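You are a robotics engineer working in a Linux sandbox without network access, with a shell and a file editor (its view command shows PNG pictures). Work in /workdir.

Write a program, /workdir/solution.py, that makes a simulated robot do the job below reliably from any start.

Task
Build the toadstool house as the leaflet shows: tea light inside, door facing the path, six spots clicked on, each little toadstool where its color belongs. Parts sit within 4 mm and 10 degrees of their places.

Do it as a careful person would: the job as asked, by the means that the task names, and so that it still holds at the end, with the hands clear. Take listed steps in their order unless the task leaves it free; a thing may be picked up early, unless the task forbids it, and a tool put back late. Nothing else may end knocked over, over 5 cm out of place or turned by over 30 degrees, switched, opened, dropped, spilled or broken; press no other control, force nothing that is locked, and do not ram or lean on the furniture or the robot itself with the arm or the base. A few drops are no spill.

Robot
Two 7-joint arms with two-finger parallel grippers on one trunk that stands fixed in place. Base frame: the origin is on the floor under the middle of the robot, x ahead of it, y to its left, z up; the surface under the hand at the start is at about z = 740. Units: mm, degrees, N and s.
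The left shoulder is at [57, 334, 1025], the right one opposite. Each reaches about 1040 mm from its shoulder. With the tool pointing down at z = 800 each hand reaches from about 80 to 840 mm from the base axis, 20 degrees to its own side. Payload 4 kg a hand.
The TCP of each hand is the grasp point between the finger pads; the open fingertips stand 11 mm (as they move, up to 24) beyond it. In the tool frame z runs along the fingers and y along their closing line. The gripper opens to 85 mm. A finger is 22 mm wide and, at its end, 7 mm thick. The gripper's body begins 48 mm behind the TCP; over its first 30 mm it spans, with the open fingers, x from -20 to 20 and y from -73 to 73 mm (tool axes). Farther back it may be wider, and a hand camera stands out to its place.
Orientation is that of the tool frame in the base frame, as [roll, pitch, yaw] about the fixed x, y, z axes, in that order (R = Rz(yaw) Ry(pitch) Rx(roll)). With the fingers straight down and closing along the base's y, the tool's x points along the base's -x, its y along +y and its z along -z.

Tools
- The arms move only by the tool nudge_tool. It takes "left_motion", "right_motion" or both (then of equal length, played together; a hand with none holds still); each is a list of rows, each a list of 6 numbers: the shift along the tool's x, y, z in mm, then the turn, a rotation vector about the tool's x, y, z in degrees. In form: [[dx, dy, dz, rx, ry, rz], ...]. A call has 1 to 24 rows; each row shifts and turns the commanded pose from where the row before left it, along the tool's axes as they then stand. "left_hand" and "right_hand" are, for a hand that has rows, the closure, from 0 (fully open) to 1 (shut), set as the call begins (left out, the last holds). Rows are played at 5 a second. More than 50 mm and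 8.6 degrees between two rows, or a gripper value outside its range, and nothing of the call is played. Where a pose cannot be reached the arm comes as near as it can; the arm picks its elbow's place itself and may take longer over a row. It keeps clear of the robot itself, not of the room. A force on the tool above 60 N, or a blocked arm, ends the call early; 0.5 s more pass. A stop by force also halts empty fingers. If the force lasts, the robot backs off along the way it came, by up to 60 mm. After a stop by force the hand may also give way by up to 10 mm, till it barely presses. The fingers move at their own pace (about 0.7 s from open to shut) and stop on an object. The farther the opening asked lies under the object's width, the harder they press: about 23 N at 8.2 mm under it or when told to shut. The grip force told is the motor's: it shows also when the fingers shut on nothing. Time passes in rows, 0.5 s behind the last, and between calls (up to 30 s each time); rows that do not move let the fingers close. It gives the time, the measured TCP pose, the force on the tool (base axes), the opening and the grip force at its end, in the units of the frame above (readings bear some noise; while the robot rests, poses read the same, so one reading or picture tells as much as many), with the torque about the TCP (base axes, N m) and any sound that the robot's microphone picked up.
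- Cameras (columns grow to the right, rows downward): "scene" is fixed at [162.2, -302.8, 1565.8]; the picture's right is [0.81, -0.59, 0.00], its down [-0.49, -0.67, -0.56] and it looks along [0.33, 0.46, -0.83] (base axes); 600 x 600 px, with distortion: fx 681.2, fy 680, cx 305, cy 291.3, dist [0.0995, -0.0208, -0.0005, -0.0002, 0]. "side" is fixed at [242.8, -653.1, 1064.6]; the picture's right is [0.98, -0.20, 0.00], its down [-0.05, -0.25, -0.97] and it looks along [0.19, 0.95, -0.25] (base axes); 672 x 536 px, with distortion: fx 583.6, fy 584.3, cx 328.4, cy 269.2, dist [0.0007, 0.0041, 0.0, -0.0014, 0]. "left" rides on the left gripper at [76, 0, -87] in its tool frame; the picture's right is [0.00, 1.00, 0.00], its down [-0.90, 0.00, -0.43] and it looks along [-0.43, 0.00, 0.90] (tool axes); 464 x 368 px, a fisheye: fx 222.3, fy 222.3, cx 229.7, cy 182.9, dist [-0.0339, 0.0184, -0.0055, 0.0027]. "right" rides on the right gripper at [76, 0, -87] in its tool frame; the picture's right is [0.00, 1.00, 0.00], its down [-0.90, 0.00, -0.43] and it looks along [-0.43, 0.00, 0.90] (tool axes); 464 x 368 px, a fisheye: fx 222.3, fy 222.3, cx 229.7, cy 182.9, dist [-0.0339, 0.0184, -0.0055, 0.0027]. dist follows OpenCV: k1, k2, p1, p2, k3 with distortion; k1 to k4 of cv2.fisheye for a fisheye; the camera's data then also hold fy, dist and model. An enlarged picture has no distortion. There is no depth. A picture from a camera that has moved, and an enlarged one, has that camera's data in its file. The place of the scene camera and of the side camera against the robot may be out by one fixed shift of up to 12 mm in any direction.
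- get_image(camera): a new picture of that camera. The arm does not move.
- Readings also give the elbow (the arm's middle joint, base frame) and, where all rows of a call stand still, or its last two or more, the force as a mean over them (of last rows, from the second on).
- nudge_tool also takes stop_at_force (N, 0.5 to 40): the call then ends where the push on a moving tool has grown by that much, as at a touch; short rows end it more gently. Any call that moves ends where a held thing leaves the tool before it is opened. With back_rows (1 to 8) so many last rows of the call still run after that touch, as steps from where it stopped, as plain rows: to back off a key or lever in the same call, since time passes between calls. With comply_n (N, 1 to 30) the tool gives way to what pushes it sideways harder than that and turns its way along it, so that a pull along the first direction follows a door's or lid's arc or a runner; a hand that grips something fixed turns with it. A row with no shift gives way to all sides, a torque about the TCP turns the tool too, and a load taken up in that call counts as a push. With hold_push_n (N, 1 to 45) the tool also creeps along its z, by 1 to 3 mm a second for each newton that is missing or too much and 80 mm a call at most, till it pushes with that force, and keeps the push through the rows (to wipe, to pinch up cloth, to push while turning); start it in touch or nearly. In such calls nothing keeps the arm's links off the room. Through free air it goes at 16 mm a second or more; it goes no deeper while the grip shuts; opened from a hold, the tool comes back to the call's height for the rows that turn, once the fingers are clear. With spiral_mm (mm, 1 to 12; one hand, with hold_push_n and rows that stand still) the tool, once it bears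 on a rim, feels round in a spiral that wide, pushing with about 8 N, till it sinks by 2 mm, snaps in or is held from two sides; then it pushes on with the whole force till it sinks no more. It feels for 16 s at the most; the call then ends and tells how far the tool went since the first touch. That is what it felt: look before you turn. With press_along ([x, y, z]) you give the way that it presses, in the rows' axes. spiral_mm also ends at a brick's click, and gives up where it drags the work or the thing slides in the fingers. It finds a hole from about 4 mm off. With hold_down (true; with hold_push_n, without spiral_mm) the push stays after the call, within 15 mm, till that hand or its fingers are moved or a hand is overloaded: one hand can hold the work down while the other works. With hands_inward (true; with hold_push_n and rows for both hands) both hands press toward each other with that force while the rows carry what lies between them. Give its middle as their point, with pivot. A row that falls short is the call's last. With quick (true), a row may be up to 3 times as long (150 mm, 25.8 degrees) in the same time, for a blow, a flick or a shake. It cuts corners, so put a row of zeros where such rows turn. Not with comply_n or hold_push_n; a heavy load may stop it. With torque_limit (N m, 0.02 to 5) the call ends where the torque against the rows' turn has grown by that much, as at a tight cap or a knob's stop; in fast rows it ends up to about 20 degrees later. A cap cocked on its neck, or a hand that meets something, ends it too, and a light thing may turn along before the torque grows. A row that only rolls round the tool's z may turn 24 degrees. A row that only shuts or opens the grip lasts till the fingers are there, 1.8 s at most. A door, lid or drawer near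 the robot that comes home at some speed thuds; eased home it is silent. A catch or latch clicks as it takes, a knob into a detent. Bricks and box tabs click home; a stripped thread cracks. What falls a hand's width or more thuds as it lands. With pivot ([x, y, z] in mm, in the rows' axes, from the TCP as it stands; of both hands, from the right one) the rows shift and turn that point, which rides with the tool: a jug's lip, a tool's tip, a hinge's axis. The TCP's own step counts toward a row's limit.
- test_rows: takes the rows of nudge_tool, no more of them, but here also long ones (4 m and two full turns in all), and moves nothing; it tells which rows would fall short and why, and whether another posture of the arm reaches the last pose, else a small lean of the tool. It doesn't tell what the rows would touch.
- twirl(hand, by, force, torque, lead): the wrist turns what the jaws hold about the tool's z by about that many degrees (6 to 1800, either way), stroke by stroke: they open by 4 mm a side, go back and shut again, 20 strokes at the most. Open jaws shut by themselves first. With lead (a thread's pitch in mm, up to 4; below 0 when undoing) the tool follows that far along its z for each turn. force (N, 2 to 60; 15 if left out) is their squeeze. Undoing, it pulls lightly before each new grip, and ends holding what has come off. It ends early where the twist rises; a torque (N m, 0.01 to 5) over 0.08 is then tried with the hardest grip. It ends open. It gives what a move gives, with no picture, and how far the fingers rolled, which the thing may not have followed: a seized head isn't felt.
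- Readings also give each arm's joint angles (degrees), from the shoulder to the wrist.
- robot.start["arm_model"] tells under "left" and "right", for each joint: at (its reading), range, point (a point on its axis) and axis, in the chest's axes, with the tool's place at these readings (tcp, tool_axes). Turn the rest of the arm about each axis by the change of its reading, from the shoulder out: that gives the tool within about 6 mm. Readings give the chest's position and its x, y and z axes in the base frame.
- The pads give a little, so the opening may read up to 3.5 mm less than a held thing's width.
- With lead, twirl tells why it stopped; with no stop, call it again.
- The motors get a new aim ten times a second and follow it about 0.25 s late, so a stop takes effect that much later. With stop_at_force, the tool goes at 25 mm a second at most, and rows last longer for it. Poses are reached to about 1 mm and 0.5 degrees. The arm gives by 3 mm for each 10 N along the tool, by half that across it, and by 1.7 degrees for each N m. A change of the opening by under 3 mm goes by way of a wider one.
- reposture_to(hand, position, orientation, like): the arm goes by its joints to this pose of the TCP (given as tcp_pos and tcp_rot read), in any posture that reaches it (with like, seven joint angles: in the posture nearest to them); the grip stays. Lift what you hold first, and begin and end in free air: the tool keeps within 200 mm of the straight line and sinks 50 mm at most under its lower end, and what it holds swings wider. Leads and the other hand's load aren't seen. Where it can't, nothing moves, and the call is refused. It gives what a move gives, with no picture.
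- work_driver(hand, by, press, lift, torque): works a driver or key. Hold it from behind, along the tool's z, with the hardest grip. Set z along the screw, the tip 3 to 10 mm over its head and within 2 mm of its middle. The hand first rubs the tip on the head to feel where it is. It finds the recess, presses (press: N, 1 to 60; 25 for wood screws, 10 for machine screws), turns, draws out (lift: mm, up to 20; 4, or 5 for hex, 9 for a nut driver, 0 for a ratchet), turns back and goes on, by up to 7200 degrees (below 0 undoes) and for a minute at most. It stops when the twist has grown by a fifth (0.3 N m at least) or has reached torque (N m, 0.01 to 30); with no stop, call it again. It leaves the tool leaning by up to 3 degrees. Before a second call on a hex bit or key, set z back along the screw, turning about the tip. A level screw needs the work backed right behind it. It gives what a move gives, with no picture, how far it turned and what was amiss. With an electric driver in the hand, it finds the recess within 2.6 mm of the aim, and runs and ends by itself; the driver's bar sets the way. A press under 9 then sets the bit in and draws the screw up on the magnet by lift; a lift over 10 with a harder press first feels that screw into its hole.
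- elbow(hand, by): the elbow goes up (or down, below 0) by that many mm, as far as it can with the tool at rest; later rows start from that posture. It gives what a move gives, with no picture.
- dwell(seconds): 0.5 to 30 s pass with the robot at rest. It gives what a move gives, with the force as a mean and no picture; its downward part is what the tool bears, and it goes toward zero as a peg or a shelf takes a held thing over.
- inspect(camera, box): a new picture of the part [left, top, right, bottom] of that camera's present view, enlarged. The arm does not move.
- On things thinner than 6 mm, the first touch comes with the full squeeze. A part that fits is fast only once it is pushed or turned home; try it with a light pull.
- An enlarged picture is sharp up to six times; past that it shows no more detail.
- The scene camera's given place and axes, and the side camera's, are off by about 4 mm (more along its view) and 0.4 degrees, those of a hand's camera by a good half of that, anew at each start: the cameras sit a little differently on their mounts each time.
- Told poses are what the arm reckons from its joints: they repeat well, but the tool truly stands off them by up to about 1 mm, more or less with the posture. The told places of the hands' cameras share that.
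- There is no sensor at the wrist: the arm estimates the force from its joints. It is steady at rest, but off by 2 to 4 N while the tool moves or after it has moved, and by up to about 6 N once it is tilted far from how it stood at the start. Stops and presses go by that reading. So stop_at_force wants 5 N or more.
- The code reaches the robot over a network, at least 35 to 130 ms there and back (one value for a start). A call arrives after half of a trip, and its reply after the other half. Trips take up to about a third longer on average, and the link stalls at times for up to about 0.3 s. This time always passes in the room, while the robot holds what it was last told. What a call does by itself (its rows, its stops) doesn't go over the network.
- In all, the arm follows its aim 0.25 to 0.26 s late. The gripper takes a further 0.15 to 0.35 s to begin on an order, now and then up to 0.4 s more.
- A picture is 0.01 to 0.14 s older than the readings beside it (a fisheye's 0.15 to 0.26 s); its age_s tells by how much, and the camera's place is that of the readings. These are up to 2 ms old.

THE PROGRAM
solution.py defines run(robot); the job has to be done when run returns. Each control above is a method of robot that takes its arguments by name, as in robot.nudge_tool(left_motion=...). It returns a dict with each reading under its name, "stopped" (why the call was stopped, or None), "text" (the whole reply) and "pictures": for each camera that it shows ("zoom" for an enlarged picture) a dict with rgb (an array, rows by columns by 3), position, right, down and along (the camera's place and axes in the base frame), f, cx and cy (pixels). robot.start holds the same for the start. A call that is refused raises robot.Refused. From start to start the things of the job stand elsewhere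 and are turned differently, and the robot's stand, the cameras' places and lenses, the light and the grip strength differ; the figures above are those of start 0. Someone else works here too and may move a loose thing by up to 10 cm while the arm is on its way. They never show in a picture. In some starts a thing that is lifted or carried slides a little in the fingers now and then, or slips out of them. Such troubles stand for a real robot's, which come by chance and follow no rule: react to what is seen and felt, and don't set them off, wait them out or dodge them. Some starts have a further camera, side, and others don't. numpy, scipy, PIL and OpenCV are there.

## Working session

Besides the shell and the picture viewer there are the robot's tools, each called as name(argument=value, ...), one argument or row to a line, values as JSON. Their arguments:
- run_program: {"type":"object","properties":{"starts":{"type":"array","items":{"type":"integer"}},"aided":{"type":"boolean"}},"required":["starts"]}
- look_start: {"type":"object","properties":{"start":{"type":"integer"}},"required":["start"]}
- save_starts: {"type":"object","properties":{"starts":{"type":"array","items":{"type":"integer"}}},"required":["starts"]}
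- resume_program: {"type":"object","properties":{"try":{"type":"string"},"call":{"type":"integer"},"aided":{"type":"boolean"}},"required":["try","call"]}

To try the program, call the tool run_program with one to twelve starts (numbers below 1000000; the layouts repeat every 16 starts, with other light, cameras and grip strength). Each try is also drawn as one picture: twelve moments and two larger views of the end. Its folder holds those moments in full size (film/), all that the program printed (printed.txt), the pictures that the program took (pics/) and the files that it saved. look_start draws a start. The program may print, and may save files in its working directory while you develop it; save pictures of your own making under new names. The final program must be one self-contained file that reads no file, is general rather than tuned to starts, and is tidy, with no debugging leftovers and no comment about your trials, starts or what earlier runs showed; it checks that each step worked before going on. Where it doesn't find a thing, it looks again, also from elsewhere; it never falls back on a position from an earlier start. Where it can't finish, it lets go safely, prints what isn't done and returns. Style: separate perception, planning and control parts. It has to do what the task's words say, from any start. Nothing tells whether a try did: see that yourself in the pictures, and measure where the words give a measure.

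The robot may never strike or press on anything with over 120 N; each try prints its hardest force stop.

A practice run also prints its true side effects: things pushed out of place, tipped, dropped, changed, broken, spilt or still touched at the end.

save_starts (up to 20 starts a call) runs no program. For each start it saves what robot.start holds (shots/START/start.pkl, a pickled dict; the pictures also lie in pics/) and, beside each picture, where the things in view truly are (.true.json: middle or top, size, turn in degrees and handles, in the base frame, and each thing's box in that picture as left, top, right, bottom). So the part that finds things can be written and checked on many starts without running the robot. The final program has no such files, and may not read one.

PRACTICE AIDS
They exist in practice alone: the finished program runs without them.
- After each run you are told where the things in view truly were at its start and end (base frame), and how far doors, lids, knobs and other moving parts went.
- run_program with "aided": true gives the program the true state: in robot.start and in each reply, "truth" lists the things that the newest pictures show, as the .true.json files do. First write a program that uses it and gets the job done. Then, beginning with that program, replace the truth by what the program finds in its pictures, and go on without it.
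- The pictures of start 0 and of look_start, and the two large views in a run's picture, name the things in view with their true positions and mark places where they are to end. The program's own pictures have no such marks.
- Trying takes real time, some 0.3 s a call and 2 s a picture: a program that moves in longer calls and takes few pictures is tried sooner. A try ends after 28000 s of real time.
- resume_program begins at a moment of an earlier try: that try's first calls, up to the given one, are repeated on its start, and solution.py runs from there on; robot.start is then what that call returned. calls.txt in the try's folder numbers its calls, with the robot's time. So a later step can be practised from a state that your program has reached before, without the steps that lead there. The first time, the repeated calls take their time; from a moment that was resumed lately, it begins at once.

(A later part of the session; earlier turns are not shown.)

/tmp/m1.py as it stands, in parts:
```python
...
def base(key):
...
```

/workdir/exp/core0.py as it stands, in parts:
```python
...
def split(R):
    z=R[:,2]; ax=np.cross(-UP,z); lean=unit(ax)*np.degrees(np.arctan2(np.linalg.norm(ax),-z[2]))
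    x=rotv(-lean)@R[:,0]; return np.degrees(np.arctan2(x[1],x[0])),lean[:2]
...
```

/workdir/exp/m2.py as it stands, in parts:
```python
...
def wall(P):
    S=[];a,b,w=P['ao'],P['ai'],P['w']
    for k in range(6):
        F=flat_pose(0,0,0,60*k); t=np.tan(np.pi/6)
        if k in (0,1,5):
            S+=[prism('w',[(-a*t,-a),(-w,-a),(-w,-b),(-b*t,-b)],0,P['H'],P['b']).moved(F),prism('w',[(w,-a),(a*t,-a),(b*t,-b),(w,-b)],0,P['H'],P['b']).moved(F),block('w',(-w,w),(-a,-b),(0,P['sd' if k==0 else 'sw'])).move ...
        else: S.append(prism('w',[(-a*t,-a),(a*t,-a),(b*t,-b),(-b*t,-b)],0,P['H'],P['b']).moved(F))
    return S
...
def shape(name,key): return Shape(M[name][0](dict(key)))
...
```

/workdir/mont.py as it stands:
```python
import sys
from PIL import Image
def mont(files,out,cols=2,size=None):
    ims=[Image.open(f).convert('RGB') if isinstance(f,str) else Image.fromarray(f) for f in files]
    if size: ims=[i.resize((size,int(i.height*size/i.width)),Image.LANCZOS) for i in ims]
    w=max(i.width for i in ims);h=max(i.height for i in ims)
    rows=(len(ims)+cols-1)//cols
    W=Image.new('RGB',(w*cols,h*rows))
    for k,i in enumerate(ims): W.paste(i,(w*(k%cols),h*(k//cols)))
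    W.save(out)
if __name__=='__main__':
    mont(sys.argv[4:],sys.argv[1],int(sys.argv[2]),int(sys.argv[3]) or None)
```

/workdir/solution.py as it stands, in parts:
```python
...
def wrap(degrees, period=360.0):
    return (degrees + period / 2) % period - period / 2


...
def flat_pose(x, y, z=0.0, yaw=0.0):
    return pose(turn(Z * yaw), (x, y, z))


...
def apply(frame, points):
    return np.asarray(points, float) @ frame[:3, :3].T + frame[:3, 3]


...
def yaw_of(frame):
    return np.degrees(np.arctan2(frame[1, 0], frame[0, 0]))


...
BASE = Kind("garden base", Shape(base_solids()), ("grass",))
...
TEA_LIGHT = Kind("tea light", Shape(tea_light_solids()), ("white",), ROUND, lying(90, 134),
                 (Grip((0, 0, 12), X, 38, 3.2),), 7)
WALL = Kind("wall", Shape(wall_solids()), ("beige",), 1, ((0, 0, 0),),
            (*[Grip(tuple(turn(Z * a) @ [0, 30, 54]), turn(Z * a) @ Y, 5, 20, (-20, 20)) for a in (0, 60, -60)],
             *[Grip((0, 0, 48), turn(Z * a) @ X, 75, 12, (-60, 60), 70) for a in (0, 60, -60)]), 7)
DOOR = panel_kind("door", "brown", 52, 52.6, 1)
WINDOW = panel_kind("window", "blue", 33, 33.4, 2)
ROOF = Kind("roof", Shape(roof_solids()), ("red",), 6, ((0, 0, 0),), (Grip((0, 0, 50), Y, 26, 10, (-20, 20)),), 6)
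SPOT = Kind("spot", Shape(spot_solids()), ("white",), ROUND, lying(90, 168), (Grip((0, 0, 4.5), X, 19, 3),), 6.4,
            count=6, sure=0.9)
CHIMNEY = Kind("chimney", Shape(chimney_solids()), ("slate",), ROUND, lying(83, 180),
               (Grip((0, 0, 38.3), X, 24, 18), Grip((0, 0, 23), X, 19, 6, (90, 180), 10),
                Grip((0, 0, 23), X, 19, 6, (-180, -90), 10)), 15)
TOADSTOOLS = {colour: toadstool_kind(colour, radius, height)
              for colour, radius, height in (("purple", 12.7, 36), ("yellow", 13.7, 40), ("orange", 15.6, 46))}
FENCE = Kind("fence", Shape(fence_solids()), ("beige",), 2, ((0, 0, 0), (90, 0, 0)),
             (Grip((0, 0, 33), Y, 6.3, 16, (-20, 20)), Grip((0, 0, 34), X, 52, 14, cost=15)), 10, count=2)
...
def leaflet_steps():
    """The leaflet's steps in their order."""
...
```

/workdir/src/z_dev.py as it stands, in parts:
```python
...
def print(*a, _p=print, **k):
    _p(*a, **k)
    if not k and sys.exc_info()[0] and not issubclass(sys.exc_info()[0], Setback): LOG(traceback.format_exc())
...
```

View /tmp/o.png

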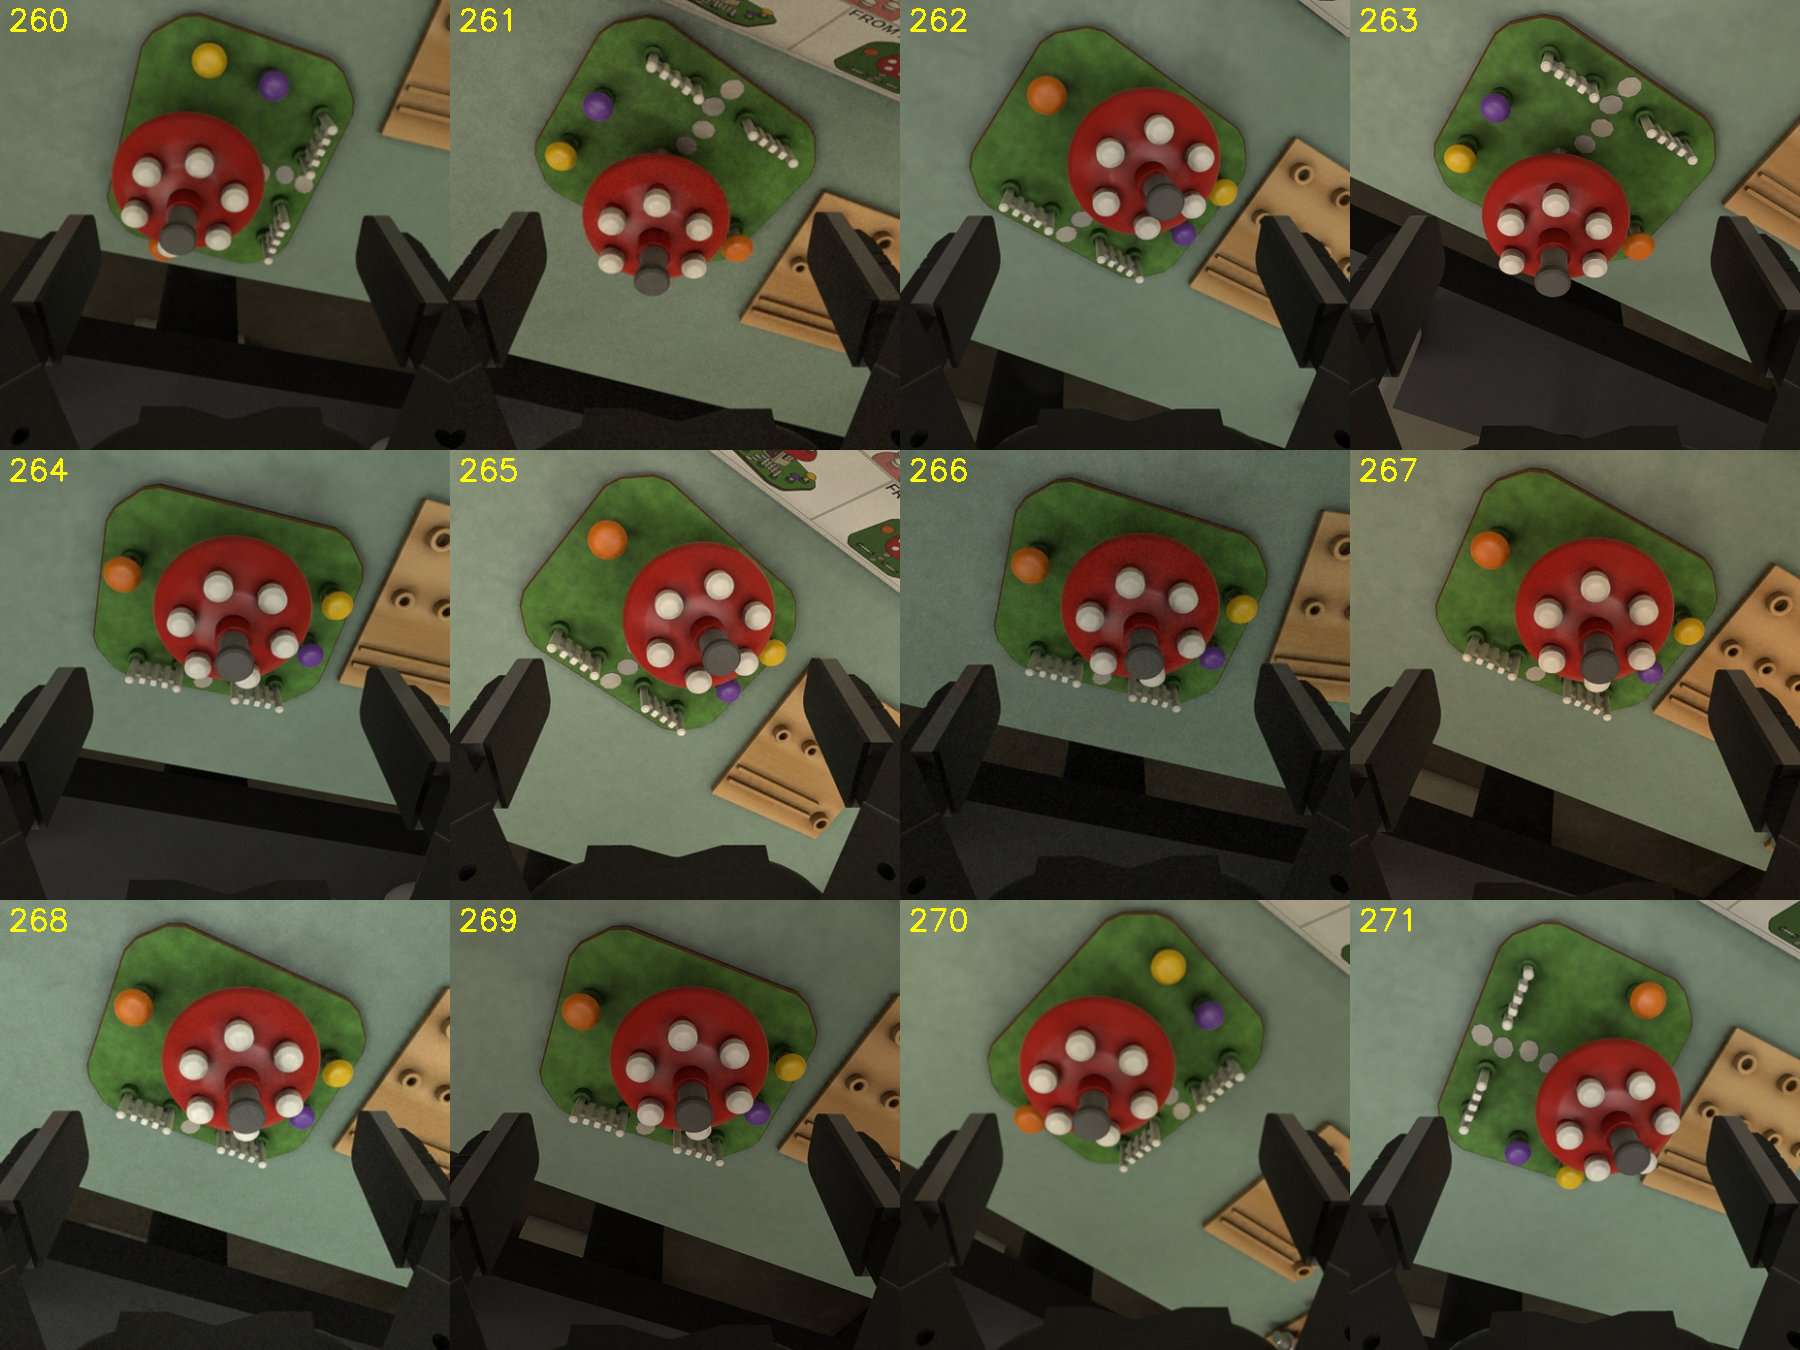

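```bash
cd /workdir && cat > /tmp/m.py <<'E'
import glob,sys,cv2,numpy as np
ims=[]
for s in (261,263):
    fs=sorted(glob.glob(f'/workdir/runs/026_start{s}/pics/*zoom*.png'),key=lambda f:int(f.split('/')[-1].split('_')[0]))
    for k in (-4,-3,-1):
        im=cv2.imread(fs[k]); h,w=im.shape[:2]; m=min(h,w); im=im[(h-m)//2:(h+m)//2,(w-m)//2:(w+m)//2]
        im=cv2.resize(im,(480,480),interpolation=cv2.INTER_AREA); cv2.putText(im,str(s),(8,30),0,1,(0,255,255),2); ims.append(im)
cv2.imwrite('/tmp/o.png',np.vstack([np.hstack(ims[i:i+3]) for i in (0,3)]))
E
python3 /tmp/m.py
cat > /tmp/tol.py <<'E'
exec(open('/workdir/exp/dev.py').read())
# base(x,y,yaw) tea wall(yaw) door(yaw) win win roof chimney orange yellow purple fence fence spots
R={
260:[(504,67,-4),(507,97),(507,96,-5),(504,66,-5),(479,84,-65),(532,78,55),(507,96,55),(508,96),(415,104),(600,101),(591,46),(549,-7,-4),(450,1,-4),(471,99),(529,126),(486,66)],
261:[(605,99,77),(576,106),(576,106,77),(606,99,77),(586,77,17),(598,128,137),(577,106,-103),(578,106),(555,16),(585,199),(639,182),(685,132,-103),(662,35,-103),(586,142),(542,95),(569,70)],
262:[(658,193,-94),(689,191),(689,191,-94),(659,193,-94),(676,218,-153),(672,166,-34),(690,191,146),(690,191),(695,282),(694,99),(639,105),(592,247,-94),(585,147,-94),(723,207),(720,170),(659,212)],
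263:[(394,254,88),(364,255),(364,255,89),(395,255,89),(380,281,149),(379,228,29),(365,256,-31),(365,255),(361,163),(354,347),(410,342),(465,302,-92),(462,203,-92),(333,275),(332,238),(364,219)],
264:[(480,86,-89),(510,87),(511,86,-89),(481,86,-89),(496,60,-29),(496,113,-149),(512,87,91),(512,88),(509,179),(524,-5),(468,-1),(411,35,-89),(410,135,-89),(544,69),(543,106),(511,124)],
265:[(683,213,-97),(713,209),(714,209,-97),(683,212,-97),(696,185,-37),(702,237,-157),(714,209,23),(715,209),(725,300),(714,116),(659,126),(620,272,-97),(608,171,83),(719,245),(680,194),(748,223)],
266:[(497,104,-90),(527,103),(527,104,-90),(497,104,-90),(512,78,-30),(512,130,-150),(528,103,-150),(528,103),(528,196),(539,12),(482,15),(428,154,-90),(426,55,-90),(496,122),(560,122),(528,66)],
267:[(596,183,-89),(627,184),(627,184,-88),(596,183,-88),(613,157,-28),(611,210,-148),(628,184,32),(628,184),(624,277),(640,92),(585,95),(528,131,-89),(526,232,-89),(660,167),(659,204),(595,202)],
268:[(530,150,-90),(561,150),(561,150,-90),(530,150,-90),(546,176,-150),(546,123,-30),(561,150,29),(561,150),(560,243),(572,58),(516,63),(461,199,-90),(460,101,90),(562,187),(594,168),(561,113)],
269:[(573,166,-84),(604,169),(604,169,-84),(573,166,-84),(592,141,-24),(586,194,-144),(604,170,36),(605,170),(594,261),(626,79),(569,76),(498,209,-84),(509,108,96),(608,133),(638,155),(600,206)],
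270:[(572,297,-4),(574,328),(574,327,-4),(572,297,-4),(600,310,56),(547,314,-64),(575,327,-6),(575,327),(482,333),(667,333),(660,278),(618,224,176),(519,230,-4),(597,357),(611,323),(560,361)],
271:[(640,159,-177),(642,128),(642,128,-177),(640,158,-177),(667,144,123),(615,142,-117),(642,127,3),(642,127),(734,134),(550,112),(552,168),(687,231,-177),(585,226,3),(625,94),(659,160),(622,158)]}
K=[TEA_LIGHT,WALL,DOOR,WINDOW,WINDOW,ROOF,CHIMNEY,TOADSTOOLS['orange'],TOADSTOOLS['yellow'],TOADSTOOLS['purple'],FENCE,FENCE,SPOT,SPOT,SPOT]
for s,r in R.items():
    fr={BASE:flat_pose(r[0][0],r[0][1],740,r[0][2])}; seats=[]
    for st in leaflet_steps():
        f=fr[st.onto]@st.seat; fr.setdefault(st.kind,f); seats.append((st.kind,f))
    worst=[]
    for k,p in zip(K,r[1:]):
        d,f=min(((np.linalg.norm(apply(f,k.shape.middle)[:2]-p[:2]),f) for kk,f in seats if kk is k),key=lambda a:a[0])
        worst.append((d,abs(wrap(p[2]-yaw_of(f),360/k.symmetry)) if len(p)>2 else 0,k.name))
    print(s,'worst %.1f mm (%s)'%max(worst)[::2],'worst turn %.0f'%max(w[1] for w in worst))
E
python3 /tmp/tol.py; for s in $(seq 260 271); do echo $s $(grep -ci "snap" runs/026_start$s/calls.txt) ; done | tr '\n' ';'; head -40 solution.py; grep -n "open(\|pickle\|import \|print(" solution.py
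```

```text
260 worst 2.7 mm (spot) worst turn 1
261 worst 2.2 mm (chimney) worst turn 0
262 worst 2.1 mm (roof) worst turn 1
263 worst 1.6 mm (spot) worst turn 1
264 worst 2.5 mm (chimney) worst turn 0
265 worst 2.3 mm (chimney) worst turn 0
266 worst 1.4 mm (fence) worst turn 0
267 worst 2.2 mm (spot) worst turn 1
268 worst 2.0 mm (spot) worst turn 1
269 worst 2.3 mm (chimney) worst turn 0
270 worst 2.3 mm (spot) worst turn 2
271 worst 2.2 mm (spot) worst turn 0
260 0;261 0;262 0;263 0;264 0;265 0;266 0;267 0;268 0;269 0;270 0;271 0;"""Builds the toadstool house of the leaflet with a two-armed robot.

The file is laid out in parts: geometry, the kit and the hand as solid models,
perception (pictures -> poses), planning (poses -> grasps), control (grasps ->
motions) and the job itself.  Units are mm, degrees and N.
"""
import collections
import contextlib
import functools
import itertools
from dataclasses import dataclass, replace

import cv2
import numpy as np
from scipy import ndimage, optimize
from scipy.spatial import cKDTree
from scipy.spatial.transform import Rotation, Slerp
from scipy.stats import qmc

# =============================================================================
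# Geometry
# =============================================================================

X, Y, Z = np.eye(3)


def unit(v):
    v = np.asarray(v, float)
    return v / np.maximum(np.linalg.norm(v, axis=-1, keepdims=True), 1e-12)


def wrap(degrees, period=360.0):
    return (degrees + period / 2) % period - period / 2


def angle_between(a, b):
    return np.degrees(np.arccos(np.clip(np.sum(unit(a) * unit(b), axis=-1), -1, 1)))


def turn(vector):
7:import collections
8:import contextlib
9:import functools
10:import itertools
11:from dataclasses import dataclass, replace
13:import cv2
14:import numpy as np
15:from scipy import ndimage, optimize
16:from scipy.spatial import cKDTree
17:from scipy.spatial.transform import Rotation, Slerp
18:from scipy.stats import qmc
2432:            print(f"Setback: {setback}.")
2455:        print("Not done: " + ", ".join(names) if names else "The house is built.")
```

View /tmp/o.png

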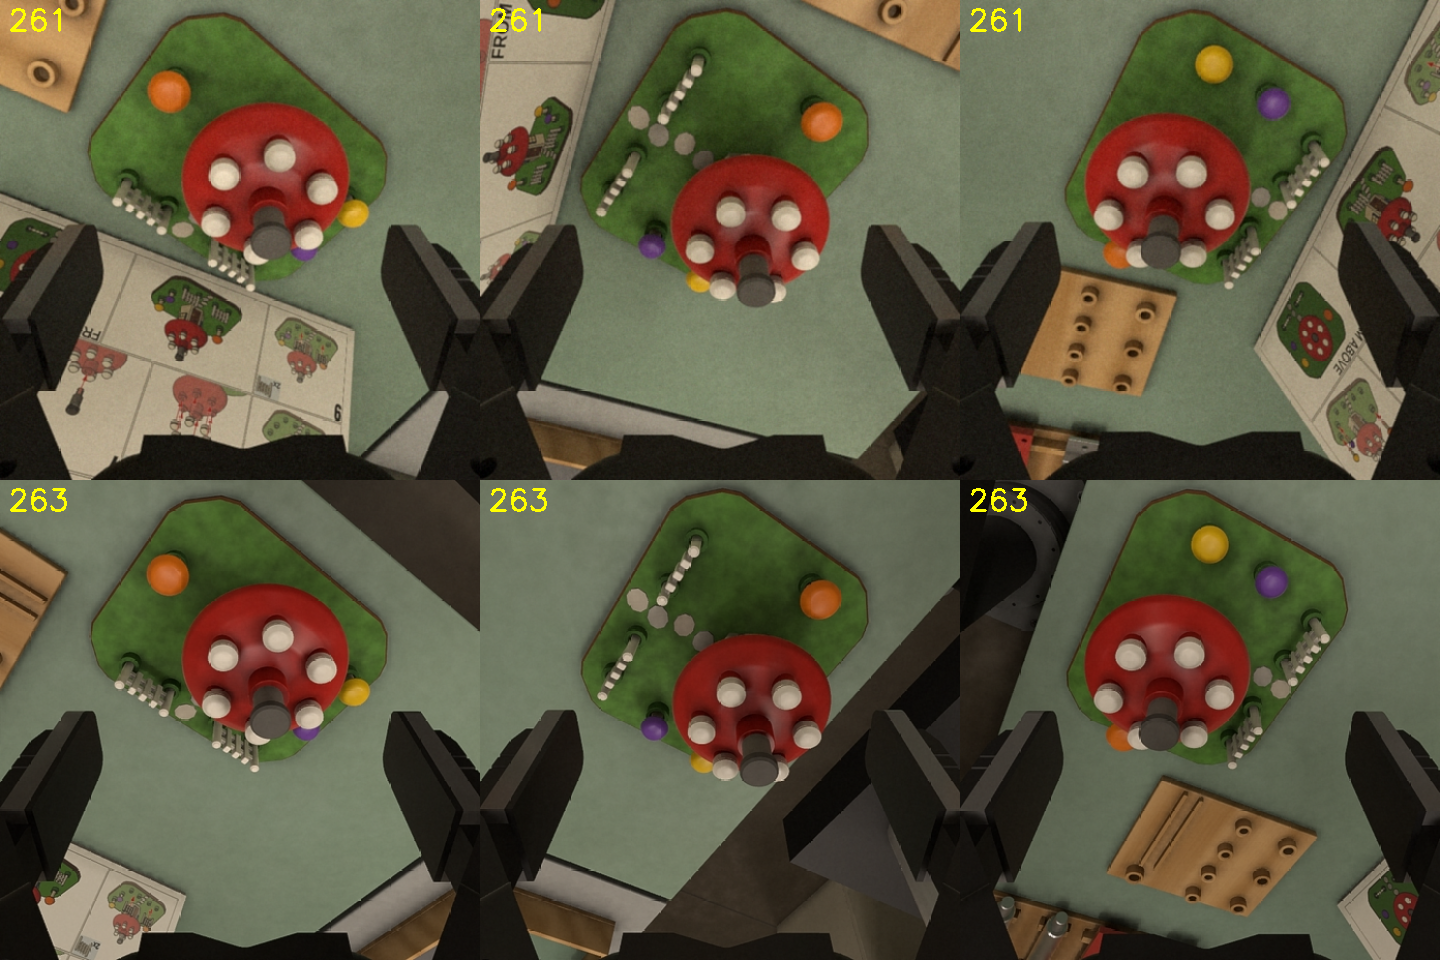

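View /workdir/runs/026_start265/film.png

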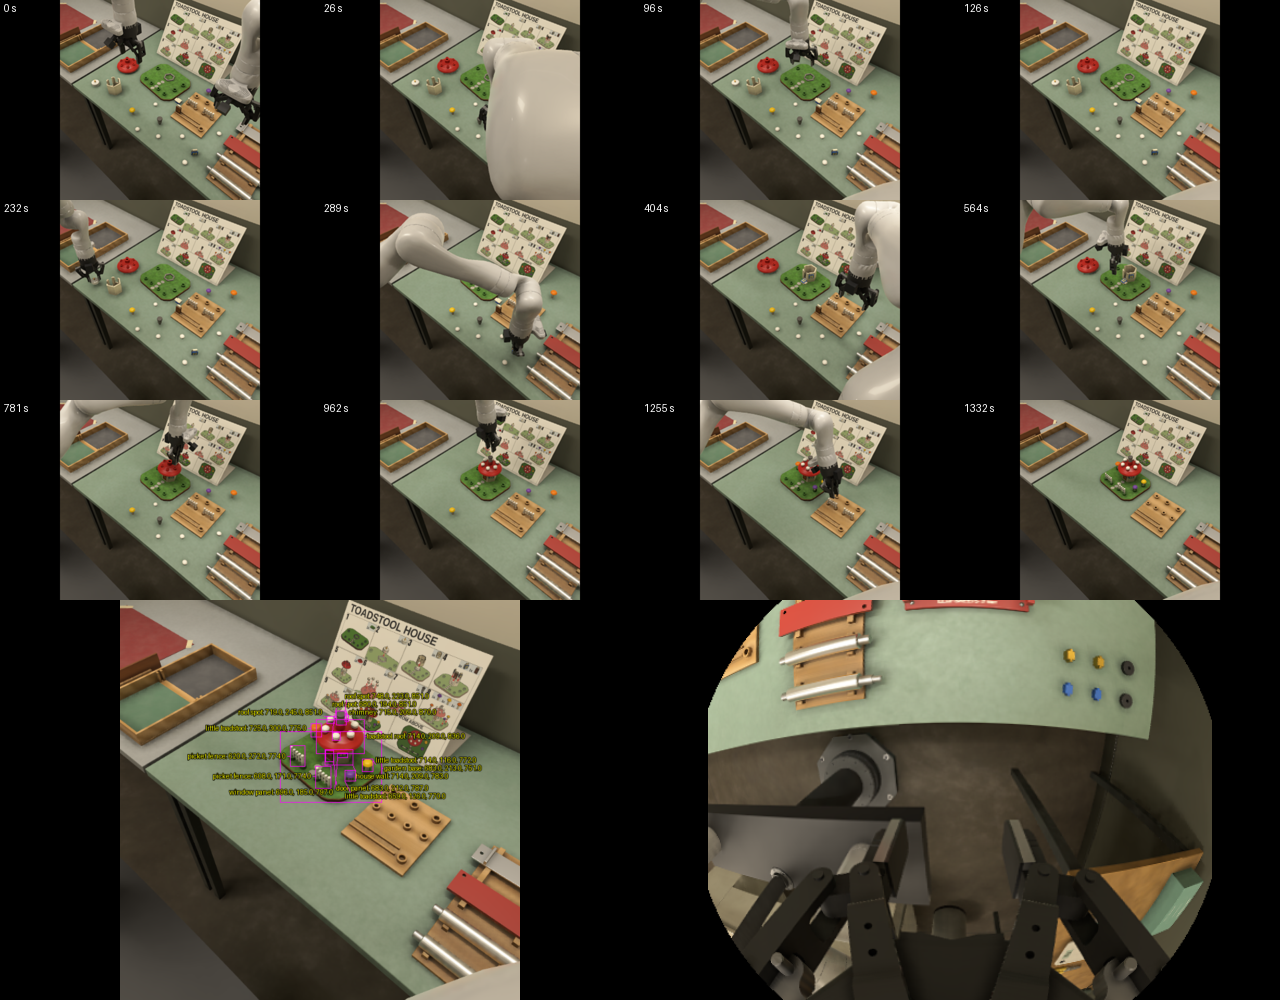

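```bash
cd /workdir && python3 exp/lint.py; grep -n -i "trial\|debug\|truth\|aided\|TODO\|earlier run\|LOG(" solution.py; cmp solution.py runs/026_start271/solution.py && echo "unchanged since the run"
```

```text
[('fit_edges', 46), ('poses_by_colour', 41)]
['__init__', '__init__']
454:# Colours against the table's: mean and spread of log(red/green), log(blue/green), log(brightness).
474:    red, green, blue = cv2.split(np.log(cv2.GaussianBlur(rgb.astype(np.float32), (0, 0), 1.0) + 4))
517:        return cv2.GaussianBlur(np.log(self.rgb.astype(np.float32) + 25), (0, 0), 0.8)
527:            likelihood[colour] = -0.5 * distance - np.float32(np.log(np.prod(spread)))
unchanged since the run
```

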